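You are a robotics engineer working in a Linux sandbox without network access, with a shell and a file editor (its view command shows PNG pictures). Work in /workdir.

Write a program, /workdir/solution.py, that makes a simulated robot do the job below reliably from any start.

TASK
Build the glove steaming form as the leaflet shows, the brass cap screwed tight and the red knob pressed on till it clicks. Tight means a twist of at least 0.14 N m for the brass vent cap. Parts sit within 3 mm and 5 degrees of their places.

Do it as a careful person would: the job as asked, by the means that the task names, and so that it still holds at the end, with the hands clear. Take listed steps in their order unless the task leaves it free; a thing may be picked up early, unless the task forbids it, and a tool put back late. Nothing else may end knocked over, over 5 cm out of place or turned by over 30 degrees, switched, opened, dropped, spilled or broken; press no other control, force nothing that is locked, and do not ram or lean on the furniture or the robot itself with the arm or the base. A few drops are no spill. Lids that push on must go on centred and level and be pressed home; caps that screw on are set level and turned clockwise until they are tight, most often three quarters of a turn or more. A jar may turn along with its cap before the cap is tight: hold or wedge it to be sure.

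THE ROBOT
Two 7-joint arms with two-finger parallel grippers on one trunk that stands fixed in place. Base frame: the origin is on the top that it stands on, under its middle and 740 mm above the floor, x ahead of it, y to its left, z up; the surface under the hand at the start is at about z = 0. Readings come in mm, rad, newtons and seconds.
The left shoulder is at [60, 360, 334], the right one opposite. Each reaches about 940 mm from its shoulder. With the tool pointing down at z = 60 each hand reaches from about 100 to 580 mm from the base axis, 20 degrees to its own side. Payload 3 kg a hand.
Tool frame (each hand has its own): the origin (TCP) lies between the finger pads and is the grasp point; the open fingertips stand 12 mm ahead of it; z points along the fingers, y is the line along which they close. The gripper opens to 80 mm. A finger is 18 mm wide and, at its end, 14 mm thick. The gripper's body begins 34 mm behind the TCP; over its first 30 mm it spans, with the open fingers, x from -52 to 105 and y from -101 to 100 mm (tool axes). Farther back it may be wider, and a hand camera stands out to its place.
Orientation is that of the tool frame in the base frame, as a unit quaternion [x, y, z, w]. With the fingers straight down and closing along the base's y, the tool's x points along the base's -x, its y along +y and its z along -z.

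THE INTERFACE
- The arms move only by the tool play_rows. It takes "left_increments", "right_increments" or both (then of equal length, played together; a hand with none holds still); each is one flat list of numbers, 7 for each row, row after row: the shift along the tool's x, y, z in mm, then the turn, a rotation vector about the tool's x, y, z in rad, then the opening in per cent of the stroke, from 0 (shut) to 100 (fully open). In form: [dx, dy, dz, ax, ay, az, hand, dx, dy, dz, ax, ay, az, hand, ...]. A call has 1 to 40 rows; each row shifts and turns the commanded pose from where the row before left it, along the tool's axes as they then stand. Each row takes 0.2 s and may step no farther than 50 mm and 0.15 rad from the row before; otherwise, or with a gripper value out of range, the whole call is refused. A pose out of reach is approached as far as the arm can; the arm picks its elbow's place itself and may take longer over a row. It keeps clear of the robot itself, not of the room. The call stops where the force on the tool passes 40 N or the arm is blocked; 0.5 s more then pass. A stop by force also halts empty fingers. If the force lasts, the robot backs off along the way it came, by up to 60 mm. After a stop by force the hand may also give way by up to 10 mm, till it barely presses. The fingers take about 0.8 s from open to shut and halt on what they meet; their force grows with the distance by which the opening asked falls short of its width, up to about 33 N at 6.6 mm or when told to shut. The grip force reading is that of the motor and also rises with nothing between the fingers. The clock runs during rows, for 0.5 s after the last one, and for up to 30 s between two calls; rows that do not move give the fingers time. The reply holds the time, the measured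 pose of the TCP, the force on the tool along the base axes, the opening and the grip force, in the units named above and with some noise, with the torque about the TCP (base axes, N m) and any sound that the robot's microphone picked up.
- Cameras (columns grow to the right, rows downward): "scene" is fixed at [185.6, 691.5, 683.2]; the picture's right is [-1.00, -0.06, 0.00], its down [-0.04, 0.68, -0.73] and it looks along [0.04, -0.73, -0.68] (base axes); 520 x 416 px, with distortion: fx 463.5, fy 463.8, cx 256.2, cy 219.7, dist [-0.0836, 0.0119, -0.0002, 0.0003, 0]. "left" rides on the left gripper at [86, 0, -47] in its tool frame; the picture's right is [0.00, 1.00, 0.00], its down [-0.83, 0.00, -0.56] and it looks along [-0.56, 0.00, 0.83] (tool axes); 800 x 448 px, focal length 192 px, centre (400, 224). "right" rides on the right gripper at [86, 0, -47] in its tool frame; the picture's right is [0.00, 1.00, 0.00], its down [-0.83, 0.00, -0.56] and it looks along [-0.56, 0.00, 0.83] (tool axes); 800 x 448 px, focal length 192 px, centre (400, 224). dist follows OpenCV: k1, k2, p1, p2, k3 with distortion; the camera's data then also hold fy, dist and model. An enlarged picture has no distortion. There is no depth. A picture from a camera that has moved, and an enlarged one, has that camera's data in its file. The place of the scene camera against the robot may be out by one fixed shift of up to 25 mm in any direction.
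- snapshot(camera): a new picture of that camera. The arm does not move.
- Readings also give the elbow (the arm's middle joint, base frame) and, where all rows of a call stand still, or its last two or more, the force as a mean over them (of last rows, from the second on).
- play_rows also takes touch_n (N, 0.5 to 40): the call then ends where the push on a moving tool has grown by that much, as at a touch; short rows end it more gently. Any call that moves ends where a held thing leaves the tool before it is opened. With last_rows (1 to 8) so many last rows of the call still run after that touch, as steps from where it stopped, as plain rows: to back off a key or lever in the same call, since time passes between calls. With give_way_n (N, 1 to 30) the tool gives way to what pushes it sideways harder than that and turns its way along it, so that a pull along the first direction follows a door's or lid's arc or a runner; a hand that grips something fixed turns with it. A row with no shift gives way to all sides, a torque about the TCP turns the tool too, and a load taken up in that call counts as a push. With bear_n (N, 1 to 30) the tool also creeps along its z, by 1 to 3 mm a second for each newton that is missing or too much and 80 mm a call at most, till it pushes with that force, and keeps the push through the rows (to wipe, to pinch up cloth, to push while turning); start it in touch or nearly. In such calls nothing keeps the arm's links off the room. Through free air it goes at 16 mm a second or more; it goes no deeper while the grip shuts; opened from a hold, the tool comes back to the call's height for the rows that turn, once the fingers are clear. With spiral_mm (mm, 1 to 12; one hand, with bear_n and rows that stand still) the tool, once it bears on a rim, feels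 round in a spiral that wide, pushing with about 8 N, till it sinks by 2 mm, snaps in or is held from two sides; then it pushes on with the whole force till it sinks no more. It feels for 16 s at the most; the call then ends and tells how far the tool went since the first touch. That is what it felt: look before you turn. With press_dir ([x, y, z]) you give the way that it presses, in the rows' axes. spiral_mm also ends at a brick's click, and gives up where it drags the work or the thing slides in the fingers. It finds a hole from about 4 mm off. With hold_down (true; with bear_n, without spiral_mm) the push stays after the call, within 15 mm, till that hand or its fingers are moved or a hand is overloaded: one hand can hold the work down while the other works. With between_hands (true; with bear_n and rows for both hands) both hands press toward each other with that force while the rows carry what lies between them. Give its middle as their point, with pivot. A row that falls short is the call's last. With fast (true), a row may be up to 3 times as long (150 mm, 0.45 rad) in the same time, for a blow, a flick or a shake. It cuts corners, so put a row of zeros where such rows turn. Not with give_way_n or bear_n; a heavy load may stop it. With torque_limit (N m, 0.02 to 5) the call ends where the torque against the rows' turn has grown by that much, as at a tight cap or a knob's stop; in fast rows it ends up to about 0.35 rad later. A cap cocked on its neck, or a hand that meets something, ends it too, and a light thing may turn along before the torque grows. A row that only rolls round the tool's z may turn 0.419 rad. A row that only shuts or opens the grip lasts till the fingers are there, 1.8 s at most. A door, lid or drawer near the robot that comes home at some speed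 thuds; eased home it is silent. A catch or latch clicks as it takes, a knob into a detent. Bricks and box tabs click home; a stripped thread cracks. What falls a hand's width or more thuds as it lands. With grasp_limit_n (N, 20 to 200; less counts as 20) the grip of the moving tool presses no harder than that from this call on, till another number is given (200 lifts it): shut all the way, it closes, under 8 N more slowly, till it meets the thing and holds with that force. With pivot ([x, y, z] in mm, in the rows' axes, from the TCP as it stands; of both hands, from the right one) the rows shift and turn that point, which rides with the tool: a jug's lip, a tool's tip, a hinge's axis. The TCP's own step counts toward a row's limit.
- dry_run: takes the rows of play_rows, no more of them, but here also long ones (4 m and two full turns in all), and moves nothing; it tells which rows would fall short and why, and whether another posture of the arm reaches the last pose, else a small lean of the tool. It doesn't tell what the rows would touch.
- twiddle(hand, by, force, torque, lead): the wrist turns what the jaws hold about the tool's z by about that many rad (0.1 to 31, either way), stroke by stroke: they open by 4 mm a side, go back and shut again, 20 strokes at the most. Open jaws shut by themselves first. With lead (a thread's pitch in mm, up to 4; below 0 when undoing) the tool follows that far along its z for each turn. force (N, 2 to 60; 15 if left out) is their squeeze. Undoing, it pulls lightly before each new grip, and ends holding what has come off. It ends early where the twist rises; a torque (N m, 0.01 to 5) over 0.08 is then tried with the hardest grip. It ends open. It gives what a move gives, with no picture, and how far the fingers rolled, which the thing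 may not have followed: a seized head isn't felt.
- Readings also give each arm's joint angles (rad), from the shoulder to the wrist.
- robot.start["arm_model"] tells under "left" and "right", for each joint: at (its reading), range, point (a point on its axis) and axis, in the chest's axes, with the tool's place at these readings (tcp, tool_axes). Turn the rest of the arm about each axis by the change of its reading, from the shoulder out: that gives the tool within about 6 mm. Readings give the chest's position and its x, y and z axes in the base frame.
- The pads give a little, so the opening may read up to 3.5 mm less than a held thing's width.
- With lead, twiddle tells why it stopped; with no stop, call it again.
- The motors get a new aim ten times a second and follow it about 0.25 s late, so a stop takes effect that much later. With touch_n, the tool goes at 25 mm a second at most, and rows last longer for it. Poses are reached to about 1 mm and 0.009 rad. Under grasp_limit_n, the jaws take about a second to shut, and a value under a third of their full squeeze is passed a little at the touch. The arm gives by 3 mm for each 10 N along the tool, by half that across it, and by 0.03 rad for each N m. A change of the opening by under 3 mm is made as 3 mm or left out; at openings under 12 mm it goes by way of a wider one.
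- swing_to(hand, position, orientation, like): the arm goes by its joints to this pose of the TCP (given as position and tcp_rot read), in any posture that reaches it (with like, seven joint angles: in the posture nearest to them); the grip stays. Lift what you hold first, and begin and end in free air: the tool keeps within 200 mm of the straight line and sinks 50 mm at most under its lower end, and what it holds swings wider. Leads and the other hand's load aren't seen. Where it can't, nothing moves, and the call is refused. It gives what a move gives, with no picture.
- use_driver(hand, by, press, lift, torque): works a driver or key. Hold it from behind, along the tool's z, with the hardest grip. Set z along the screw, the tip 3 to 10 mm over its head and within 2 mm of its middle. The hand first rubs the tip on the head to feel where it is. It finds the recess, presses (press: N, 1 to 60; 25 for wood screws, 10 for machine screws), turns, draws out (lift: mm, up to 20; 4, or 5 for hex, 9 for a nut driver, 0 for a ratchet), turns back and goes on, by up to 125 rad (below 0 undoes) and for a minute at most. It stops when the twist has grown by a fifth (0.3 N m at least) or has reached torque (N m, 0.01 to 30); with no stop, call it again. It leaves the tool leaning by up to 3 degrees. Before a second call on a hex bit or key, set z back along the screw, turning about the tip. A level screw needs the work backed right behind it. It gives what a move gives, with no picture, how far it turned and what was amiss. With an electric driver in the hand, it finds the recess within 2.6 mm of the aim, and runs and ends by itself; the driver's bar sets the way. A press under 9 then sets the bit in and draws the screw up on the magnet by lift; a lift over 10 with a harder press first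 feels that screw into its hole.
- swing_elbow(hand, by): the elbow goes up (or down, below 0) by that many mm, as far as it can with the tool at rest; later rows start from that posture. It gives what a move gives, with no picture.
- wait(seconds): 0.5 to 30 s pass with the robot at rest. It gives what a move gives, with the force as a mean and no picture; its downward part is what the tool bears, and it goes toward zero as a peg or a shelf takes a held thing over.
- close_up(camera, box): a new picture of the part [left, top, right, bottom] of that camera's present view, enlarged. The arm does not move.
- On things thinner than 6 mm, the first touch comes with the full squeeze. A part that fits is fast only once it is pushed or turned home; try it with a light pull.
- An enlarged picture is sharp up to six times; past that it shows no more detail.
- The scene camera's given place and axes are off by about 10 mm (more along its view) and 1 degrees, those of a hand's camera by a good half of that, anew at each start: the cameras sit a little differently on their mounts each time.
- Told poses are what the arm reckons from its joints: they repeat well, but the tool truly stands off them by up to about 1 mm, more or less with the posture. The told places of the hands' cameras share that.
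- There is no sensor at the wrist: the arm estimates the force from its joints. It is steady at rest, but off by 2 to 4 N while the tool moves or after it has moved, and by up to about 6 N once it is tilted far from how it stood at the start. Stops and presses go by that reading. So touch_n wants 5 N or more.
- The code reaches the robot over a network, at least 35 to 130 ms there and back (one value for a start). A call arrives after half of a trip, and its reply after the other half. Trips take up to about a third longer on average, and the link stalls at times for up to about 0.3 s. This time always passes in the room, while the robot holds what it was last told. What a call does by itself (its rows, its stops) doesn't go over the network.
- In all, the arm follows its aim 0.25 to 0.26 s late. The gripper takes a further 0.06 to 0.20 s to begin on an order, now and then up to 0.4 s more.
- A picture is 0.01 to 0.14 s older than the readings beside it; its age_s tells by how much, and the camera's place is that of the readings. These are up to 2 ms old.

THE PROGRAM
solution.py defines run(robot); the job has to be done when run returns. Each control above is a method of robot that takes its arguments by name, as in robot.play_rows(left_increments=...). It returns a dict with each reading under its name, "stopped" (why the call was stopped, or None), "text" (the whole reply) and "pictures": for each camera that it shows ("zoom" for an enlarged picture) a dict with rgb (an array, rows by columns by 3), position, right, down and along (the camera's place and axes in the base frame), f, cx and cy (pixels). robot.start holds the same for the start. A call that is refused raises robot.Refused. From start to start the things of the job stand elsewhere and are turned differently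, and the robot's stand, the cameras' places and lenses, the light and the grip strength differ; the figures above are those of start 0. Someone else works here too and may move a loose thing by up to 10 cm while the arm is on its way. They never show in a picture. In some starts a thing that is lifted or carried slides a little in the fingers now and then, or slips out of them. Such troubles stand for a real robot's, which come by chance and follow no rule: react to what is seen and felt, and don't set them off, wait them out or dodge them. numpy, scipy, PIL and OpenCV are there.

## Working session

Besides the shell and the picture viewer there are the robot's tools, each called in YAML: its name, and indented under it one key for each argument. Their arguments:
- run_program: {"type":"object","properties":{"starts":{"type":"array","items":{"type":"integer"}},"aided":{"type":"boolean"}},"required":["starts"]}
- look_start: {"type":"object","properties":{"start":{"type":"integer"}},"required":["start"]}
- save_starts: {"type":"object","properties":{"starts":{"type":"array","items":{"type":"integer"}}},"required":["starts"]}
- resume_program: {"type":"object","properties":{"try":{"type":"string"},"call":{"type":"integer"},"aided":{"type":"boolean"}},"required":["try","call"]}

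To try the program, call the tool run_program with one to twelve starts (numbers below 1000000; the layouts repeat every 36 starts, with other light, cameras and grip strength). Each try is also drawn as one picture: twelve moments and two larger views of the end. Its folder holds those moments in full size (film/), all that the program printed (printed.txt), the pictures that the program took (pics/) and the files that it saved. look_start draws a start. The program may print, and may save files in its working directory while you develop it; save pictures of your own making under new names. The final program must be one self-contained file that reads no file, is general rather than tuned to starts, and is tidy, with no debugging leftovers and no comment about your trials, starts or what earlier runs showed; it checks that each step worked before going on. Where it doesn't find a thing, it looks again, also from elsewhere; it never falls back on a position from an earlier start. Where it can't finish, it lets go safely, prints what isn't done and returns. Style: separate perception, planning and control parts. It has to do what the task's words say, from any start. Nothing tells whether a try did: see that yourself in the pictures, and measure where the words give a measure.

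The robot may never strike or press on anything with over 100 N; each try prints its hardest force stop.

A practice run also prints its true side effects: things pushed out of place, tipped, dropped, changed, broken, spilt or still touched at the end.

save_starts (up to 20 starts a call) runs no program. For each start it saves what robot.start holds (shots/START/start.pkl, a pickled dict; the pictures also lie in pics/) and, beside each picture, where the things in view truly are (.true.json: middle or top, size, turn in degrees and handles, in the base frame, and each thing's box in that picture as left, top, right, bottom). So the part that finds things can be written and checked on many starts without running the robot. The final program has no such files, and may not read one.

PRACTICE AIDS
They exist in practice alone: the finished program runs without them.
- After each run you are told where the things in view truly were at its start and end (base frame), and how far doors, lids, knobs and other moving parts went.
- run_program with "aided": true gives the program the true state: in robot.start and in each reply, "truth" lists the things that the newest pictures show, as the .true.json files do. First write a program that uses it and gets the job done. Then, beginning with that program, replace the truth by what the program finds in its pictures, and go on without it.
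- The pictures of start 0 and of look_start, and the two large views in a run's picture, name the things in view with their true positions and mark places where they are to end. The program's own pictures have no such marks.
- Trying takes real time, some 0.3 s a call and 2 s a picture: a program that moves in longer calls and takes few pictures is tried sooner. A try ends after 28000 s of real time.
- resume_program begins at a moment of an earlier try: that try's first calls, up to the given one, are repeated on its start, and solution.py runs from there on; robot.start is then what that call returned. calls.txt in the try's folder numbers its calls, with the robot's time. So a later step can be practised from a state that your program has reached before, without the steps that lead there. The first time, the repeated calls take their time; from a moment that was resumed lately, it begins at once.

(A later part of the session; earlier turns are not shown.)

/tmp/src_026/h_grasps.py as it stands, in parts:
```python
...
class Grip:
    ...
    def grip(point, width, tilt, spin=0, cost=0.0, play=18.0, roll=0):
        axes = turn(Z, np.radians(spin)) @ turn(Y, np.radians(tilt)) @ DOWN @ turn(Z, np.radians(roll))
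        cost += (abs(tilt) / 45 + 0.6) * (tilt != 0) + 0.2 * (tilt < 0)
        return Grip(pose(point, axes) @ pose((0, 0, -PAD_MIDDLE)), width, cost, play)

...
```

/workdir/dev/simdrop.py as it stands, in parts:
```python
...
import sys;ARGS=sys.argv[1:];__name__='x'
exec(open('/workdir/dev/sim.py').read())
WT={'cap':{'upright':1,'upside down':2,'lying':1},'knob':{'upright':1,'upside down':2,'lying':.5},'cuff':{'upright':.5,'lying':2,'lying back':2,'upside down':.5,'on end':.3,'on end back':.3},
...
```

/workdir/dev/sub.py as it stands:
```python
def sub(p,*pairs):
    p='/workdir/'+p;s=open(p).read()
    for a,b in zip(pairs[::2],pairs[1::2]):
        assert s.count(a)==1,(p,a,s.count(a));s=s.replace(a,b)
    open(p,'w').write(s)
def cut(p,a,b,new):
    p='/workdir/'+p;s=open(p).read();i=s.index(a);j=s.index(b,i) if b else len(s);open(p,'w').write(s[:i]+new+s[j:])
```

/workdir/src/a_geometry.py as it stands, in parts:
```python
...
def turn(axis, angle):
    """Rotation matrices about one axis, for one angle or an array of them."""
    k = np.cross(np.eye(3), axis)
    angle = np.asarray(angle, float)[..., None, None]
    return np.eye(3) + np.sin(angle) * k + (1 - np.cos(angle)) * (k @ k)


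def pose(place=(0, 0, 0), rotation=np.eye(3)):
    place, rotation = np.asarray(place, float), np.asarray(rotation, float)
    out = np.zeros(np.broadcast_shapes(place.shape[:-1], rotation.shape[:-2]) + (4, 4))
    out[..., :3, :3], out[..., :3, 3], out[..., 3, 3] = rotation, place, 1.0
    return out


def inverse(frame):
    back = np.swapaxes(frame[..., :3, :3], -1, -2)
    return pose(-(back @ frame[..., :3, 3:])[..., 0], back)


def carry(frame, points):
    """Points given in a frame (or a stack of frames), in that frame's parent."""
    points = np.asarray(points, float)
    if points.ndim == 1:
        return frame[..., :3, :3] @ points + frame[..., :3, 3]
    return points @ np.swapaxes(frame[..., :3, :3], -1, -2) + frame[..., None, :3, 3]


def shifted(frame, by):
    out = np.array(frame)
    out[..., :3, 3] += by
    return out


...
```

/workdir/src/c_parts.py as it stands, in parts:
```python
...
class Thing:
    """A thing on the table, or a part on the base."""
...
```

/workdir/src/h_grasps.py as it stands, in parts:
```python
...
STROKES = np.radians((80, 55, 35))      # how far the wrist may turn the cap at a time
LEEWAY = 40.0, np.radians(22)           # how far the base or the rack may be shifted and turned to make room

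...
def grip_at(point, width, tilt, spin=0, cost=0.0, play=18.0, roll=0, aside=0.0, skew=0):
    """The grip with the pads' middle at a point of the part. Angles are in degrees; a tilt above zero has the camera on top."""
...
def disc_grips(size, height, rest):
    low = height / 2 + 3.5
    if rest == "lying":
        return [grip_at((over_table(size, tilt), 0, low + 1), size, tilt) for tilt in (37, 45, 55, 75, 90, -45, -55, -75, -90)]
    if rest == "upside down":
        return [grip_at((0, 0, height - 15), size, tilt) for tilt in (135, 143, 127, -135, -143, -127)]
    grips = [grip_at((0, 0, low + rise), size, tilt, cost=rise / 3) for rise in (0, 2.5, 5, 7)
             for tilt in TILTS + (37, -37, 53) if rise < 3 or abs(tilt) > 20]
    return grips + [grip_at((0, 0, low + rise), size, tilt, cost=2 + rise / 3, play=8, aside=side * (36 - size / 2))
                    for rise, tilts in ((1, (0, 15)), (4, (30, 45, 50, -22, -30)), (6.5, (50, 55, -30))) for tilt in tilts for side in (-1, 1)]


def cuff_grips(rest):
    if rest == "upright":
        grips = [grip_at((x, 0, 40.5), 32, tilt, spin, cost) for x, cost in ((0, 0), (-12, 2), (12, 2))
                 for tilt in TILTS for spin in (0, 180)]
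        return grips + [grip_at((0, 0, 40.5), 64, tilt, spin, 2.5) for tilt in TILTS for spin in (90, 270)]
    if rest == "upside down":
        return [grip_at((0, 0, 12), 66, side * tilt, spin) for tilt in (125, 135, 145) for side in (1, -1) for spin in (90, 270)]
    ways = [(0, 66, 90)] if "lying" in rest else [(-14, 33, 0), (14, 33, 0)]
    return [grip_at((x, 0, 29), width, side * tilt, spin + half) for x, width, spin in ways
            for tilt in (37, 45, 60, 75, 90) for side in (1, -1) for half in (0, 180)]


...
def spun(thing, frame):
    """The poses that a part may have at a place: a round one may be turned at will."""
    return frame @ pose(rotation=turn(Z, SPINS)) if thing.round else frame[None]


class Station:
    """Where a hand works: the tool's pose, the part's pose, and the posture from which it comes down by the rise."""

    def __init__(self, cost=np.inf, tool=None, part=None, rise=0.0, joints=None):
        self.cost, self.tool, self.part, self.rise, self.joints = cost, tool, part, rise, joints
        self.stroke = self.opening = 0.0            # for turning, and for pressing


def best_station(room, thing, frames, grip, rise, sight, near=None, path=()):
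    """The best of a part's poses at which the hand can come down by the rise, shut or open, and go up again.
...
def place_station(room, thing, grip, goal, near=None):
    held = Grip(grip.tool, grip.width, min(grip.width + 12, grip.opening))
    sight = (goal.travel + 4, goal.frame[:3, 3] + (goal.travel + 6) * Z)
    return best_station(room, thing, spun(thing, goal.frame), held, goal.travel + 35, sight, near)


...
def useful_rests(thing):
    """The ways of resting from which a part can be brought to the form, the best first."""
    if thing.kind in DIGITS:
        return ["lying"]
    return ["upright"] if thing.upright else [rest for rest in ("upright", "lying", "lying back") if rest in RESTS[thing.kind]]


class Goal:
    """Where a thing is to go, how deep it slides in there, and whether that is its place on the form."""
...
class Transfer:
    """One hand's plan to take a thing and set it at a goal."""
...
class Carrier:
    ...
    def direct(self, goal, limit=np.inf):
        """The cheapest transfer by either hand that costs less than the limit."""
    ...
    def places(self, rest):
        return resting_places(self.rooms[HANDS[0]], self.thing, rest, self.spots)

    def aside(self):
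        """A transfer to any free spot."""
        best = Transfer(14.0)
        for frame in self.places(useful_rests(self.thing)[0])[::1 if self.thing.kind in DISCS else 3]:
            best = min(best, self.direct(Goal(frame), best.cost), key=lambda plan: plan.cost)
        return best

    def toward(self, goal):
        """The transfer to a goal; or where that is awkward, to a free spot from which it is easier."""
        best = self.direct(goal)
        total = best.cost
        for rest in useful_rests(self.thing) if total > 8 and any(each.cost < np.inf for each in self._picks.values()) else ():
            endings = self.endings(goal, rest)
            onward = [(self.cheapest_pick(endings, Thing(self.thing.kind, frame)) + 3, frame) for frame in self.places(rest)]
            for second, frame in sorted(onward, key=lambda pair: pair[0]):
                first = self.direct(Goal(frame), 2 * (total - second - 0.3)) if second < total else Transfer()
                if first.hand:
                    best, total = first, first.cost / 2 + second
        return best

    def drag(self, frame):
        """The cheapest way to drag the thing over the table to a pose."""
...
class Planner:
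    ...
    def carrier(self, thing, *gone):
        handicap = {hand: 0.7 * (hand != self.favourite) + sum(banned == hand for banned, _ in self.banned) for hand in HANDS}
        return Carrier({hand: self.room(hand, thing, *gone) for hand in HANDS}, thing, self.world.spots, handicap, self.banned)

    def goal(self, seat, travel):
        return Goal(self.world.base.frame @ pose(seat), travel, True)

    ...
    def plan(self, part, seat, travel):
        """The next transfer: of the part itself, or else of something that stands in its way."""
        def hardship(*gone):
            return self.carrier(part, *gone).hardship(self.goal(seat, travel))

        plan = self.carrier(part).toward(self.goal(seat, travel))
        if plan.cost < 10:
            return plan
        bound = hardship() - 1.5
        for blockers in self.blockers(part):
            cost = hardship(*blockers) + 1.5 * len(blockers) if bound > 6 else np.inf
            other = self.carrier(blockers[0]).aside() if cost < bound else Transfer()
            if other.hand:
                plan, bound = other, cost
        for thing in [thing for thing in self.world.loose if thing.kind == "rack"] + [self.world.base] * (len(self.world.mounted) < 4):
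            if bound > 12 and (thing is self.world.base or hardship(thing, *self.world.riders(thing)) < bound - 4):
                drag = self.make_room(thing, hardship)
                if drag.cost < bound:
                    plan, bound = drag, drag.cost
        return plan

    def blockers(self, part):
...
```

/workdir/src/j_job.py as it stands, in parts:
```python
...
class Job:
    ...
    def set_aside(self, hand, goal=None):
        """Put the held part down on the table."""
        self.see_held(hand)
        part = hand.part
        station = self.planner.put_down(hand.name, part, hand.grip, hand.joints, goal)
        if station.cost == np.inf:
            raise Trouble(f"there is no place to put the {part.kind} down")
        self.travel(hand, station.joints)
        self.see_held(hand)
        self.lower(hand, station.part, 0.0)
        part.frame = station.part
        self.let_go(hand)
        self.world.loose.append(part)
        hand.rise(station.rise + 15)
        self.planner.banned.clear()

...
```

```bash
cd /workdir; export OMP_NUM_THREADS=1 OPENBLAS_NUM_THREADS=1; cat > /tmp/e1.py <<'EOF'
import sys;sys.path.insert(0,'/workdir/dev')
from sub import *
sub('src/h_grasps.py','''    ways = [(0, 66, 90)] if "lying" in rest else [(-14, 33, 0), (14, 33, 0)]
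    return [grip_at((x, 0, 29), width, side * tilt, spin + half) for x, width, spin in ways
            for tilt in (37, 45, 60, 75, 90) for side in (1, -1) for half in (0, 180)]
''','''    ways = [(0, 65, 90)] if "lying" in rest else [(-14, 33, 0), (14, 33, 0)]
    return [grip_at((x, 0, z), width, tilt, spin + half) for x, width, spin in ways for half in (0, 180)
            for z, tilts in ((36, (45, 60, 67, 74)), (29, (82, -50, -60, -75, -90))) for tilt in tilts]
''',
'''66, side * tilt, spin) for tilt in (125, 135, 145) for side''','''66, side * tilt, spin) for tilt in (125, 135, 145, 160, 180) for side''',
'''size, tilt) for tilt in (135, 143, 127, -135, -143, -127)]''','''size, side * tilt) for tilt in (127, 135, 143, 150, 158, 180) for side in (1, -1)]''',
'''for tilt in (37, 45, 55, 75, 90, -45, -55, -75, -90)]''','''for tilt in (45, 55, 62, 70, 80, 90, -45, -55, -75, -90)]''',
'''    return best_station(room, thing, spun(thing, goal.frame), held, goal.travel + 35, sight, near)
''','''    frames = spun(thing, goal.frame)
    station = best_station(room, thing, frames, held, goal.travel + 35, sight, near)
    if station.cost > 3 and not goal.final and thing.kind in TWINS and not thing.upright:
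        leaning = best_station(room, thing, tipped(thing, frames, grip), held, 35, sight, near)
        leaning.cost += 1.5
        station = min(station, leaning, key=lambda each: each.cost)
    station.rest = goal.frame
    return station
''','''class Station:''','''def tipped(thing, frames, grip):
    """Poses that lean a little off these, toward or away from the hand; let go in one, a part rights itself."""
    frames = np.concatenate([frames @ grip.tool @ pose(rotation=turn(Y, angle)) @ inverse(grip.tool) for angle in (-0.2, 0.2)])
    return shifted(frames, np.outer([-Thing(thing.kind, frame).gap([]) for frame in frames], Z))


class Station:''',
'''        self.stroke = self.opening = 0.0            # for turning, and for pressing
''','''        self.stroke = self.opening = 0.0            # for turning, and for pressing
        self.rest = part                            # the part's pose once it is let go
''')
sub('src/j_job.py','        part.frame = station.part\n','        part.frame = station.rest\n')
cut('src/h_grasps.py','    def aside(self):','    def toward(self','''    def cheapest(self, frames, limit=np.inf):
        best = Transfer(limit)
        for frame in frames:
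            best = min(best, self.direct(Goal(frame), best.cost), key=lambda plan: plan.cost)
        return best

    def aside(self):
        """A transfer to any free spot."""
        return self.cheapest(self.places(useful_rests(self.thing)[0])[::1 if self.thing.kind in DISCS else 3], 14.0)

    def onward(self):
        """A transfer after which a fallen part is nearer to upright, or at least lies in the open."""
        now = self.thing.rest
        for rest in sorted(RESTS[self.thing.kind], key=TURNS_NEEDED.get):
            frames = self.places(rest)
            cramped = min(np.linalg.norm(carry(frame, self.thing.shape.middle) - self.thing.middle) for frame in frames) > 30
            plan = self.cheapest(frames) if TURNS_NEEDED[rest] < TURNS_NEEDED[now] or rest == now and cramped else Transfer()
            if plan.hand:
                return plan
        return Transfer()

''')
sub('src/h_grasps.py','''                if drag.cost < bound:
                    plan, bound = drag, drag.cost
        return plan
''','''                if drag.cost < bound:
                    plan, bound = drag, drag.cost
        return plan if plan.hand else self.carrier(part).onward()
''','''LEEWAY = ''','''TURNS_NEEDED = {"upright": 0, "slanted": 1, "lying": 1, "lying back": 1, "on end": 1, "on end back": 1,
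                "upside down": 2, "flat": 2, "flat back": 2, "leaning": 3}          # till a part stands upright
LEEWAY = ''')
EOF
python /tmp/e1.py; time (grep STUCK /tmp/sd.txt | cut -d' ' -f1 | xargs -P2 -n 3 python dev/simdrop.py -v > /tmp/sd2.txt 2>&1); sort -n /tmp/sd2.txt | cut -c1-200
```

```text
2 L30 cuff lying  [382.  47.] ok 10s cuf>l-50:6 cufr0:3 
6 L16 palm flat back  [261. 249.] ok 21s pal>r-95:3 pal>r90:1 pall37:3 
11 L4 knob upside down  [413.  87.] ok 11s kno>r150:9 knor-45:4 
12 L22 cuff on end back  [ 70. 145.] ok 10s cuf>l60:8 cufr0:3 
18 L32 cuff lying back  [260. 294.] STUCK 4s 
20 L32 cuff lying back  [310. 238.] ok 1s cufr67:3 
22 L27 cuff lying  [306. 411.] ok 25s cuf>l-90:5 cuf>l74:7 cufr0:2 
24 L13 cuff lying  [226.  75.] ok 22s cuf>l-75:4 cuf>l67:4 cufl0:2 
29 L33 cap upside down  [ 135. -263.] STUCK 7s 
32 L31 knob upside down  [ 284. -139.] ok 10s kno>r-135:10 knol-45:4 
41 L23 long f lying  [ 404. -146.] STUCK 7s 
48 L4 cuff lying back  [254. 315.] STUCK 7s 
49 L1 cuff lying back  [189. 383.] STUCK 4s 
53 L27 cap upside down  [108. 102.] ok 10s cap>r150:7 capr62:3 
54 L11 cuff lying back  [315. 207.] ok 9s pal>l30:3 cufl67:3 
58 L18 cuff upside down  [342. 102.] ok 12s cuf>l-125:6 cufl67:3 
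61 L15 cuff lying back  [180.  -5.] ok 13s cuf>l-90:5 cufl67:6 
65 L6 cap upside down  [ 431. -400.] ok 12s cap>l150:6 capr62:4 
67 L28 palm flat  [429.  60.] ok 16s pal>r90:2 pal>r45:3 palr0:1 
68 L17 palm lying  [247. -88.] ok 28s bas>l-30:11 pal>l-90:8 pal>l-37:2 pall30:3 
69 L1 palm flat back plate [217. 159.] STUCK 0s 
70 L23 cuff lying back  [285. 282.] ok 2s cufl67:6 
71 L34 cuff lying back  [150.  11.] ok 11s cuf>r82:3 cufl67:4 
75 L23 cuff lying  [404.  79.] ok 23s cuf>l-90:4 cuf>l74:6 cufr0:3 
real	2m29.779s
user	4m38.985s
sys	0m0.811s
```

```bash
cd /workdir; ls; wc -l src/*.py
```

```text
dev
pics
runs
shots
solution.py
src
start0
    90 src/a_geometry.py
   123 src/b_shapes.py
   198 src/c_parts.py
   322 src/d_vision.py
   312 src/e_world.py
   108 src/f_kinematics.py
   228 src/g_room.py
   407 src/h_grasps.py
   168 src/i_control.py
   415 src/j_job.py
  2371 total
```

```bash
cd /workdir; cp dev/stub.py solution.py; cat dev/stub.py; cat src/a_geometry.py src/b_shapes.py src/c_parts.py
```

```text
USE_TRUTH=True
exec(open('/workdir/dev/env.py').read());exec(open('/workdir/dev/truth.py').read());exec(compile(open('/workdir/dev/hooks.py').read(),'hooks','exec'))
import cv2
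import numpy as np
from scipy.sparse.csgraph import dijkstra
from scipy.spatial.transform import Rotation

# =============================================================================
# Geometry (mm and rad; a pose is a 4 x 4 matrix)
# =============================================================================

X, Y, Z = np.eye(3)
DOWN = np.diag([-1.0, 1.0, -1.0])       # fingers down, camera looking along the base's x
HANDS = ("left", "right")


def unit(v):
    v = np.asarray(v, float)
    return v / np.maximum(np.linalg.norm(v, axis=-1, keepdims=True), 1e-12)


def turn(axis, angle):
    """Rotation matrices about one axis, for one angle or an array of them."""
    k = np.cross(np.eye(3), axis)
    angle = np.asarray(angle, float)[..., None, None]
    return np.eye(3) + np.sin(angle) * k + (1 - np.cos(angle)) * (k @ k)


def pose(place=(0, 0, 0), rotation=np.eye(3)):
    place, rotation = np.asarray(place, float), np.asarray(rotation, float)
    out = np.zeros(np.broadcast_shapes(place.shape[:-1], rotation.shape[:-2]) + (4, 4))
    out[..., :3, :3], out[..., :3, 3], out[..., 3, 3] = rotation, place, 1.0
    return out


def inverse(frame):
    back = np.swapaxes(frame[..., :3, :3], -1, -2)
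    return pose(-(back @ frame[..., :3, 3:])[..., 0], back)


def carry(frame, points):
    """Points given in a frame (or a stack of frames), in that frame's parent."""
    points = np.asarray(points, float)
    if points.ndim == 1:
        return frame[..., :3, :3] @ points + frame[..., :3, 3]
    return points @ np.swapaxes(frame[..., :3, :3], -1, -2) + frame[..., None, :3, 3]


def shifted(frame, by):
    out = np.array(frame)
    out[..., :3, 3] += by
    return out


def nudge(step):
    """The pose for a shift and a rotation vector."""
    return pose(step[:3], Rotation.from_rotvec(step[3:]).as_matrix())


def difference(frame, other):
    """Shift and rotation vector from one pose to another, in the first one's axes."""
    rel = inverse(frame) @ other
    return np.r_[rel[:3, 3], Rotation.from_matrix(rel[:3, :3]).as_rotvec()]


def apart(frame, other):
    """How far two poses differ: mm, with a degree counted as one mm."""
    step = difference(frame, other)
    return np.linalg.norm(step[:3]) + np.degrees(np.linalg.norm(step[3:]))


def between(first, last, shares):
    step = difference(first, last)
    return np.array([first @ nudge(step * share) for share in shares])


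def angle_between(a, b):
    return np.arccos(np.clip(np.sum(unit(a) * unit(b), -1), -1, 1))


def wrap(angle):
    return (angle + np.pi) % (2 * np.pi) - np.pi


def heading(frame):
    return np.arctan2(frame[..., 1, 0], frame[..., 0, 0])


def grid(*axes):
    """Every combination of the values, one row for each."""
    return np.stack(np.meshgrid(*axes, indexing="ij"), -1).reshape(-1, len(axes)).astype(float)


# =============================================================================
# Shapes: solids (for clearance and hiding) and edges (for seeing)
# =============================================================================


def solid(centre, size, corner=0.0, edge=0.0, rotation=np.eye(3)):
    """A box whose upright corners and whose top and bottom edges may be rounded."""
    return [(pose(centre, rotation), np.array(size) / 2, corner, edge)]


def rod(x, y, low, high, diameter, edge=0.0):
    return solid((x, y, (low + high) / 2), (diameter, diameter, high - low), diameter / 2, edge)


def placed(frame, solids):
    return [(frame @ f, *rest) for f, *rest in solids]


def distance(solids, points, reach=np.inf):
    """Signed distance from each point to the nearest solid, where that is less than reach."""
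    flat = points.reshape(-1, 3)
    out = np.full(len(flat), reach, float)
    if not len(flat):
        return out.reshape(points.shape[:-1])
    columns = np.ascontiguousarray(flat.T)
    low, high = columns.min(1), columns.max(1)
    for frame, half, corner, edge in solids:
        centre, extent = frame[:3, 3], np.abs(frame[:3, :3]) @ half + reach
        if np.any(centre - extent > high) or np.any(centre + extent < low):
            continue
        near = np.flatnonzero(np.abs(columns[2] - centre[2]) < extent[2])
        for axis in (1, 0):
            near = near[np.abs(columns[axis, near] - centre[axis]) < extent[axis]]
        local = np.abs((flat[near] - centre) @ frame[:3, :3]) - half
        level = _outside(local[:, 0] + corner, local[:, 1] + corner) - corner
        out[near] = np.minimum(out[near], _outside(level + edge, local[:, 2] + edge) - edge)
    return out.reshape(points.shape[:-1])


def _outside(a, b):
    return np.hypot(np.maximum(a, 0), np.maximum(b, 0)) + np.minimum(np.maximum(a, b), 0)


# An edge is a set of rows: point, tangent and the radius by which the edge is rounded.

def line(start, end, count, radius=0.0):
    start, end = np.array(start, float), np.array(end, float)
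    shares = (np.arange(count)[:, None] + 0.5) / count
    return np.c_[start + (end - start) * shares, np.tile(np.r_[unit(end - start), radius], (count, 1))]


def loop(corners, count, radius=0.0):
    return np.vstack([line(a, b, count, radius) for a, b in zip(corners, np.roll(corners, -1, 0))])


def rectangle(x0, x1, y0, y1, z, count, radius=0.0):
    return loop([(x0, y0, z), (x1, y0, z), (x1, y1, z), (x0, y1, z)], count, radius)


def oval(x, y, z, length, width, count, radius=0.0, power=2.0):
    angles = (np.arange(count) + 0.5) * 2 * np.pi / count

    def at(a):
        span = (np.abs(np.cos(a)) ** power + np.abs(np.sin(a)) ** power) ** (-1 / power)
        return np.c_[x + span * np.cos(a) * length / 2, y + span * np.sin(a) * width / 2, np.full(count, z)]

    return np.c_[at(angles), unit(at(angles + 0.01) - at(angles - 0.01)), np.full(count, radius)]


def ring(x, y, z, diameter, count, radius=0.0):
    return oval(x, y, z, diameter - 2 * radius, diameter - 2 * radius, count, radius)


def ball(centre, diameter, count):
    k = np.arange(count) + 0.5
    height, angle = k / count, k * 2.39996
    level = np.sqrt(1 - height ** 2)
    return np.c_[np.tile(centre, (count, 1)), level * np.cos(angle), level * np.sin(angle), height,
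                 np.full(count, diameter / 2)]


class Shape:
    """The solids and edges of a thing, in its own frame."""

    def __init__(self, solids, edges):
        self.solids, self.edges = solids, np.vstack(edges)

    @property
    def height(self):
        return max(frame[2, 3] + half[2] for frame, half, _, _ in self.solids)

    @property
    def middle(self):
        return (self.edges[:, :3].min(0) + self.edges[:, :3].max(0)) / 2

    def at(self, frame):
        edges = np.c_[carry(frame, self.edges[:, :3]), self.edges[:, 3:6] @ frame[:3, :3].T, self.edges[:, 6]]
        return Shape(placed(frame, self.solids), [edges])

    def __add__(self, other):
        return Shape(self.solids + other.solids, [self.edges, other.edges])

    def rims(self, eye):
        """Each edge as the eye sees it: two sides of a rounded one."""
        rounded = np.flatnonzero(self.edges[:, 6] > 0)
        edges = self.edges[np.r_[:len(self.edges), rounded]]
        sides = np.r_[np.ones(len(self.edges)), -np.ones(len(rounded))][:, None]
        centres, tangents, radii = edges[:, :3], edges[:, 3:6], edges[:, 6:]
        sight = eye - centres
        across = sight - tangents * np.sum(sight * tangents, 1, keepdims=True)
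        lean = radii / np.maximum(np.linalg.norm(across, axis=1, keepdims=True), 1.1 * radii + 1e-6)
        normals = sides * unit(np.cross(tangents, sight)) * np.sqrt(1 - lean ** 2) + unit(across) * lean
        return centres + radii * normals, tangents

    def in_sight(self, points, eye, others=()):
        """Which points are hidden neither by the shape itself nor by the other solids."""
        steps = np.r_[0.0, 0.8, 1.6, 3, 5, 8:50:4, 52:130:7, 132:260:10]
        rays = points[:, None] + unit(eye - points)[:, None] * steps[:, None]
        inside = steps < np.linalg.norm(eye - points, axis=1, keepdims=True) - 25
        seen = np.all((distance(self.solids, rays, 1.0) > -0.25) | ~inside, 1)
        return seen & np.all((distance(others, rays, 2.0) > 1.0) | ~inside, 1)



# =============================================================================
# The parts, as the leaflet shows them. Each frame lies in the middle of the
# part's underside; the base has its label toward -y and the thick post toward -x.
# =============================================================================

PLATE_TOP, POST_TOP, PEG = 24.0, 97.0, 16.0
POSTS = ((-14.0, 12.0), (15.0, 8.0))        # x and diameter
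POST_ROW = 50.0
STEM, STUD = (-68.0, -40.0), (68.0, -40.0)
STEM_TOP, STUD_TOP = 42.0, 39.0
CUFF_HEIGHT, PALM_HEIGHT, STEP_HEIGHT, RACK_HEIGHT = 45.0, 82.0, 40.0, 22.0
SOCKETS, THUMB_SOCKET = (-30.0, -10.0, 10.0, 30.0), -54.0
RACK_HOLES = (-90.0, -45.0, 0.0, 45.0, 90.0)


def hexagon(x, y, z, width, count):
    angles = np.pi / 2 + np.arange(6) * np.pi / 3
    return loop(np.c_[x + width / 3 ** 0.5 * np.cos(angles), y + width / 3 ** 0.5 * np.sin(angles), np.full(6, z)], count)


def base_shape():
    solids = solid((0, 0, 12), (190, 150, 24), 4, 4)
    edges = [rectangle(-91, 91, -71, 71, 20, 14, 4), rectangle(-91, 91, -71, 71, 4, 6, 4),
             rectangle(-35.2, 35.2, -63.1, -53.1, 24.1, 6), line((-35, -41.1, 24.1), (35, -41.1, 24.1), 6)]
    for x, size in POSTS:
        solids += rod(x, POST_ROW, PLATE_TOP, POST_TOP, size - 0.3, 2.5)
        edges += [line((x, POST_ROW, 27), (x, POST_ROW, 93), 12, size / 2 - 0.15),
                  ring(x, POST_ROW, POST_TOP - 0.3, size - 3, 10), ring(x, POST_ROW, PLATE_TOP, size - 0.3, 8)]
    for (x, y), nut, shoulder, size, end, top in ((STEM, 14, 31.6, 5.8, 5, STEM_TOP), (STUD, 19.3, 29.6, 9.8, 7.7, STUD_TOP)):
        solids += rod(x, y, PLATE_TOP, shoulder, nut) + rod(x, y, PLATE_TOP, top - 0.3, size, 1.5)
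        edges += [hexagon(x, y, shoulder, nut, 3), hexagon(x, y, PLATE_TOP, nut, 2), ring(x, y, top - 0.3, end, 8),
                  line((x, y, shoulder + 1), (x, y, top - 2), 3, size / 2)]
    return Shape(solids, edges)


def cuff_shape():
    solids = solid((0, 0, 22.5), (62, 30, 45), 13) + solid((0, 0, 10), (65, 35, 20), 16)
    edges = [oval(0, 0, CUFF_HEIGHT, 62.1, 30.1, 48, power=3), oval(0, 0, 0, 68, 38, 20, power=3)]
    edges += [ring(x, 0, z, size + 0.4, 16) for x, size in POSTS for z in (0, CUFF_HEIGHT)]
    edges += [line((x, 0, z - 1), (x, 0, z + 1), 1, 18.8 - z / 11.5) for x in (-15.8, 15.8) for z in range(5, 41, 5)]
    return Shape(solids, edges)


def palm_shape():
    solids = (solid((0, 0, 58), (80.4, 24, 48), 1.2, 1.2) + solid((0, 0, 20), (62, 24, 40), 1.2, 1.2)
              + solid((-48, 0, 35), (35.6, 24, 10), 1.2, 1.2) + solid((-35, 0, 25), (30, 24, 14), 1.2, 1.2))
    edges = [rectangle(-39, 39, -10.8, 10.8, PALM_HEIGHT - 1.2, 10, 1.2), ring(THUMB_SOCKET, 0, STEP_HEIGHT, 8.5, 12),
             rectangle(-64.6, -39, -10.8, 10.8, STEP_HEIGHT - 1.2, 5, 1.2), rectangle(-30, 29, -10.8, 10.8, 1.2, 4, 1.2)]
    edges += [ring(x, 0, PALM_HEIGHT, 8.5, 12) for x in SOCKETS]
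    for y in (-10.8, 10.8):
        edges += [line((x, y, 44), (x, y, 78), 4, 1.2) for x in (-39, 39)]
        edges += [line((39, y, 34), (29.5, y, 0), 4, 1.2), line((-64.6, y, 30.4), (-30.7, y, 1.2), 4, 1.2)]
    return Shape(solids, edges)


def vents_shape():
    """Some of the steam holes in the palm's faces; they only show from near by."""
    face = Shape([], [ring(x, z, 0, 2.4, 4) for x, z in grid((-24, 0, 24), (23, 45, 67))])
    return face.at(pose(12 * Y, turn(X, np.pi / 2))) + face.at(pose(-12 * Y, turn(X, np.pi / 2)))


def digit_shape(size, length):
    solids = rod(0, 0, PEG, length - size / 2, size) + rod(0, 0, length - size, length, size, size / 2) + rod(0, 0, 0, PEG, 8, 1.5)
    return Shape(solids, [line((0, 0, PEG + 1), (0, 0, length - size / 2), 12, size / 2), ball((0, 0, length - size / 2), size, 26),
                          ring(0, 0, PEG, size, 14), line((0, 0, 2), (0, 0, PEG), 4, 3.9), ring(0, 0, 0.3, 6, 6)])


def disc_shape(size, low, high, hub, bore):
    edges = [ring(0, 0, high - 1.2, size, 32, 1.2), ring(0, 0, low + 0.5, size, 24, 0.5), ring(0, 0, 0, bore, 16),
             line((0, 0, low + 2), (0, 0, high - 2), 3, size / 2)]
    return Shape(rod(0, 0, low, high, size, 1.2) + rod(0, 0, 0, high - 2, hub, 1.2), edges + [ring(0, 0, 0, hub, 10)] * (low > 0))


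def rack_shape():
    return Shape(solid((0, 0, 11), (230, 50, RACK_HEIGHT)),
                 [rectangle(-115, 115, -25, 25, z, 14) for z in (0, RACK_HEIGHT)]
                 + [ring(x, 0, RACK_HEIGHT, 9.2, 10) for x in RACK_HOLES[1::2]])


def leaflet_shape():
    """A folded card that stands like a tent, its printed side toward -y."""
    ridge, solids = np.array([0, 50.0, 265.0]), solid((0, 0, 1), (420, 193, 2))
    for foot in (-96.5 * Y, 96.5 * Y):
        side = ridge - foot
        solids += solid(foot * 0.98 + side / 2, (420, 4, np.linalg.norm(side)), rotation=turn(X, -np.arctan2(side[1], side[2])))
    return Shape(solids, [loop([(-210, -96.5, 2), (210, -96.5, 2), ridge + 210 * X, ridge - 210 * X], 24)])


def jaw_edges(opening):
    """The clear edges of the gripper's own two fingers, in the tool's frame."""
    edges = np.vstack([
        line((7.47, 1, 10.77), (7.47, 13.5, 10.77), 14), line((8.83, 9.44, -5), (8.83, 9.44, 6), 10),
        line((8.72, 14.38, -5), (8.72, 14.38, 6), 10), line((-8.77, 0.5, -5.51), (-8.77, 7.5, -5.51), 10),
        line((-8, 8.02, -5.96), (8, 8.02, -5.96), 12), line((-8.3, -0.03, -5.5), (-3.8, -0.03, -5.5), 5),
        line((9.01, 16.39, -7.25), (10.19, 23.79, -20.08), 14), line((-9.06, 8.77, -7.32), (-10.05, 15.54, -19.1), 12)])
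    edges[:, 1] += opening / 2
    return Shape([], [edges, edges * (1, -1, 1, 1, -1, 1, 1)])


def jaw_solids(opening):
    """What of the gripper can hide things from its camera."""
    solids = solid((0, 0, -57), (42, 204, 46))
    for side in (-1, 1):
        for y, z, size in ((7.2, 3, (17.5, 14.4, 18)), (14, -10, (19, 12, 9)), (19, -18, (21, 13, 9)), (19, -28, (21, 15, 12))):
            solids += solid((0, side * (opening / 2 + y), z), size)
    return solids


# What of the robot stands on the table: the camera pole and the feet of the two arms.
POLE = (rod(0, 0, 0, 45, 110) + solid((-5, 0, 60), (90, 60, 50), 15) + solid((-16, 0, 92), (188, 54, 16), 6)
        + solid((-98, 0, 477), (64, 64, 800), 32, rotation=turn(Y, -0.22)))
ARM_FEET = [part for y in (-360, 360) for part in
            rod(60, y, 0, 140, 156) + rod(60, y, 0, 390, 124) + solid((0, y, 12), (180, 220, 24), 15)]

SHAPES = {
    "base": base_shape(), "rack": rack_shape(), "cuff": cuff_shape(), "palm": palm_shape(),
    "cap": disc_shape(28, 0, 16, 20, 10), "knob": disc_shape(32, 6, 18, 14, 6), "thumb": digit_shape(22, 70),
    "short finger": digit_shape(17, 63), "medium finger": digit_shape(17, 80), "long finger": digit_shape(17, 94),
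    "leaflet": leaflet_shape(),
}
CLOSE_SHAPES = {**SHAPES, "palm": SHAPES["palm"] + vents_shape()}
DIGITS = {"thumb": (22.0, 70.0), "short finger": (17.0, 63.0), "medium finger": (17.0, 80.0), "long finger": (17.0, 94.0)}
DISCS = {"cap": 28.0, "knob": 32.0}
PALM_FOOT = PLATE_TOP + CUFF_HEIGHT
FINGER_FOOT = PALM_FOOT + PALM_HEIGHT - PEG

# The leaflet's steps: the kind of part, its place on the base, and how far above that it first meets the work.
STEPS = [
    ("cap", (*STUD, 30.0), STUD_TOP - 30.0),
    ("knob", (*STEM, 32.0), STEM_TOP - 32.0),
    ("cuff", (0.0, POST_ROW, PLATE_TOP), POST_TOP - PLATE_TOP),
    ("palm", (0.0, POST_ROW, PALM_FOOT), POST_TOP - PALM_FOOT),
    ("thumb", (THUMB_SOCKET, POST_ROW, PALM_FOOT + STEP_HEIGHT - PEG), PEG),
    ("short finger", (SOCKETS[3], POST_ROW, FINGER_FOOT), PEG),
    ("medium finger", (SOCKETS[2], POST_ROW, FINGER_FOOT), PEG),
    ("medium finger", (SOCKETS[0], POST_ROW, FINGER_FOOT), PEG),
    ("long finger", (SOCKETS[1], POST_ROW, FINGER_FOOT), PEG),
]


def rests_for(kind):
    """The ways that a part can rest on a level face, each as its pose over the spot on which it rests."""
    height = SHAPES[kind].height
    rests = {"upright": pose(), "upside down": pose(height * Z, turn(X, np.pi))}
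    if kind in DIGITS:
        return {"upright": pose(), "lying": pose((-height / 2, 0, DIGITS[kind][0] / 2), turn(Y, np.pi / 2))}
    if kind in DISCS:
        return {**rests, "lying": pose((-height / 2, 0, DISCS[kind] / 2), turn(Y, np.pi / 2))}
    if kind == "cuff":
        return {**rests, "lying": pose((0, 22.5, 20.4), turn(X, 1.693)), "lying back": pose((0, -22.5, 20.4), turn(X, -1.693)),
                "on end": pose((-22.5, 0, 34), turn(Y, 1.65)), "on end back": pose((22.5, 0, 34), turn(Y, -1.65))}
    return {**rests, "lying": pose((-41, 0, 40.2), turn(Y, np.pi / 2)), "slanted": pose((38, 0, 20), turn(Y, -0.7)),
            "flat": pose((0, 41, 12), turn(X, np.pi / 2)), "flat back": pose((0, -41, 12), turn(X, -np.pi / 2))}


RESTS = {kind: rests_for(kind) for kind, _, _ in STEPS}

# The half turns after which a part looks nearly the same.
TWINS = {kind: [pose(SHAPES[kind].middle, turn(axis, np.pi)) @ pose(-SHAPES[kind].middle) for axis in axes]
         for kind, axes in (("cap", [X]), ("knob", [X]), ("cuff", [X, Y, Z]))}


class Thing:
    """A thing on the table, or a part on the base."""

    def __init__(self, kind, frame, shape=None):
        self.kind, self.frame, self.shape = kind, frame, shape or SHAPES[kind]

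    @property
    def solids(self):
        return placed(self.frame, self.shape.solids)

    @property
    def middle(self):
        return carry(self.frame, self.shape.middle)

    @property
    def round(self):
        return self.kind in DIGITS or self.kind in DISCS

    @property
    def rest(self):
        """The name of the way that it rests."""
        up, rests = self.frame[2, :3], RESTS.get(self.kind, {"upright": pose()})
        leans = {name: abs(angle_between(rest[2, :3], Z) - angle_between(up, Z)) if self.round else angle_between(rest[2, :3], up)
                 for name, rest in rests.items()}
        return min(leans, key=leans.get) if min(leans.values()) < 0.15 else "leaning"

    def gap(self, solids):
        """How far it is from the table and from these solids."""
        points = np.vstack([self.shape.at(self.frame).rims(1e4 * axis)[0] for axis in (X, Y)])
        return min(points[:, 2].min(), distance(solids, points, 60.0).min())

    @property
    def upright(self):
        return self.frame[2, 2] > 0.95
```

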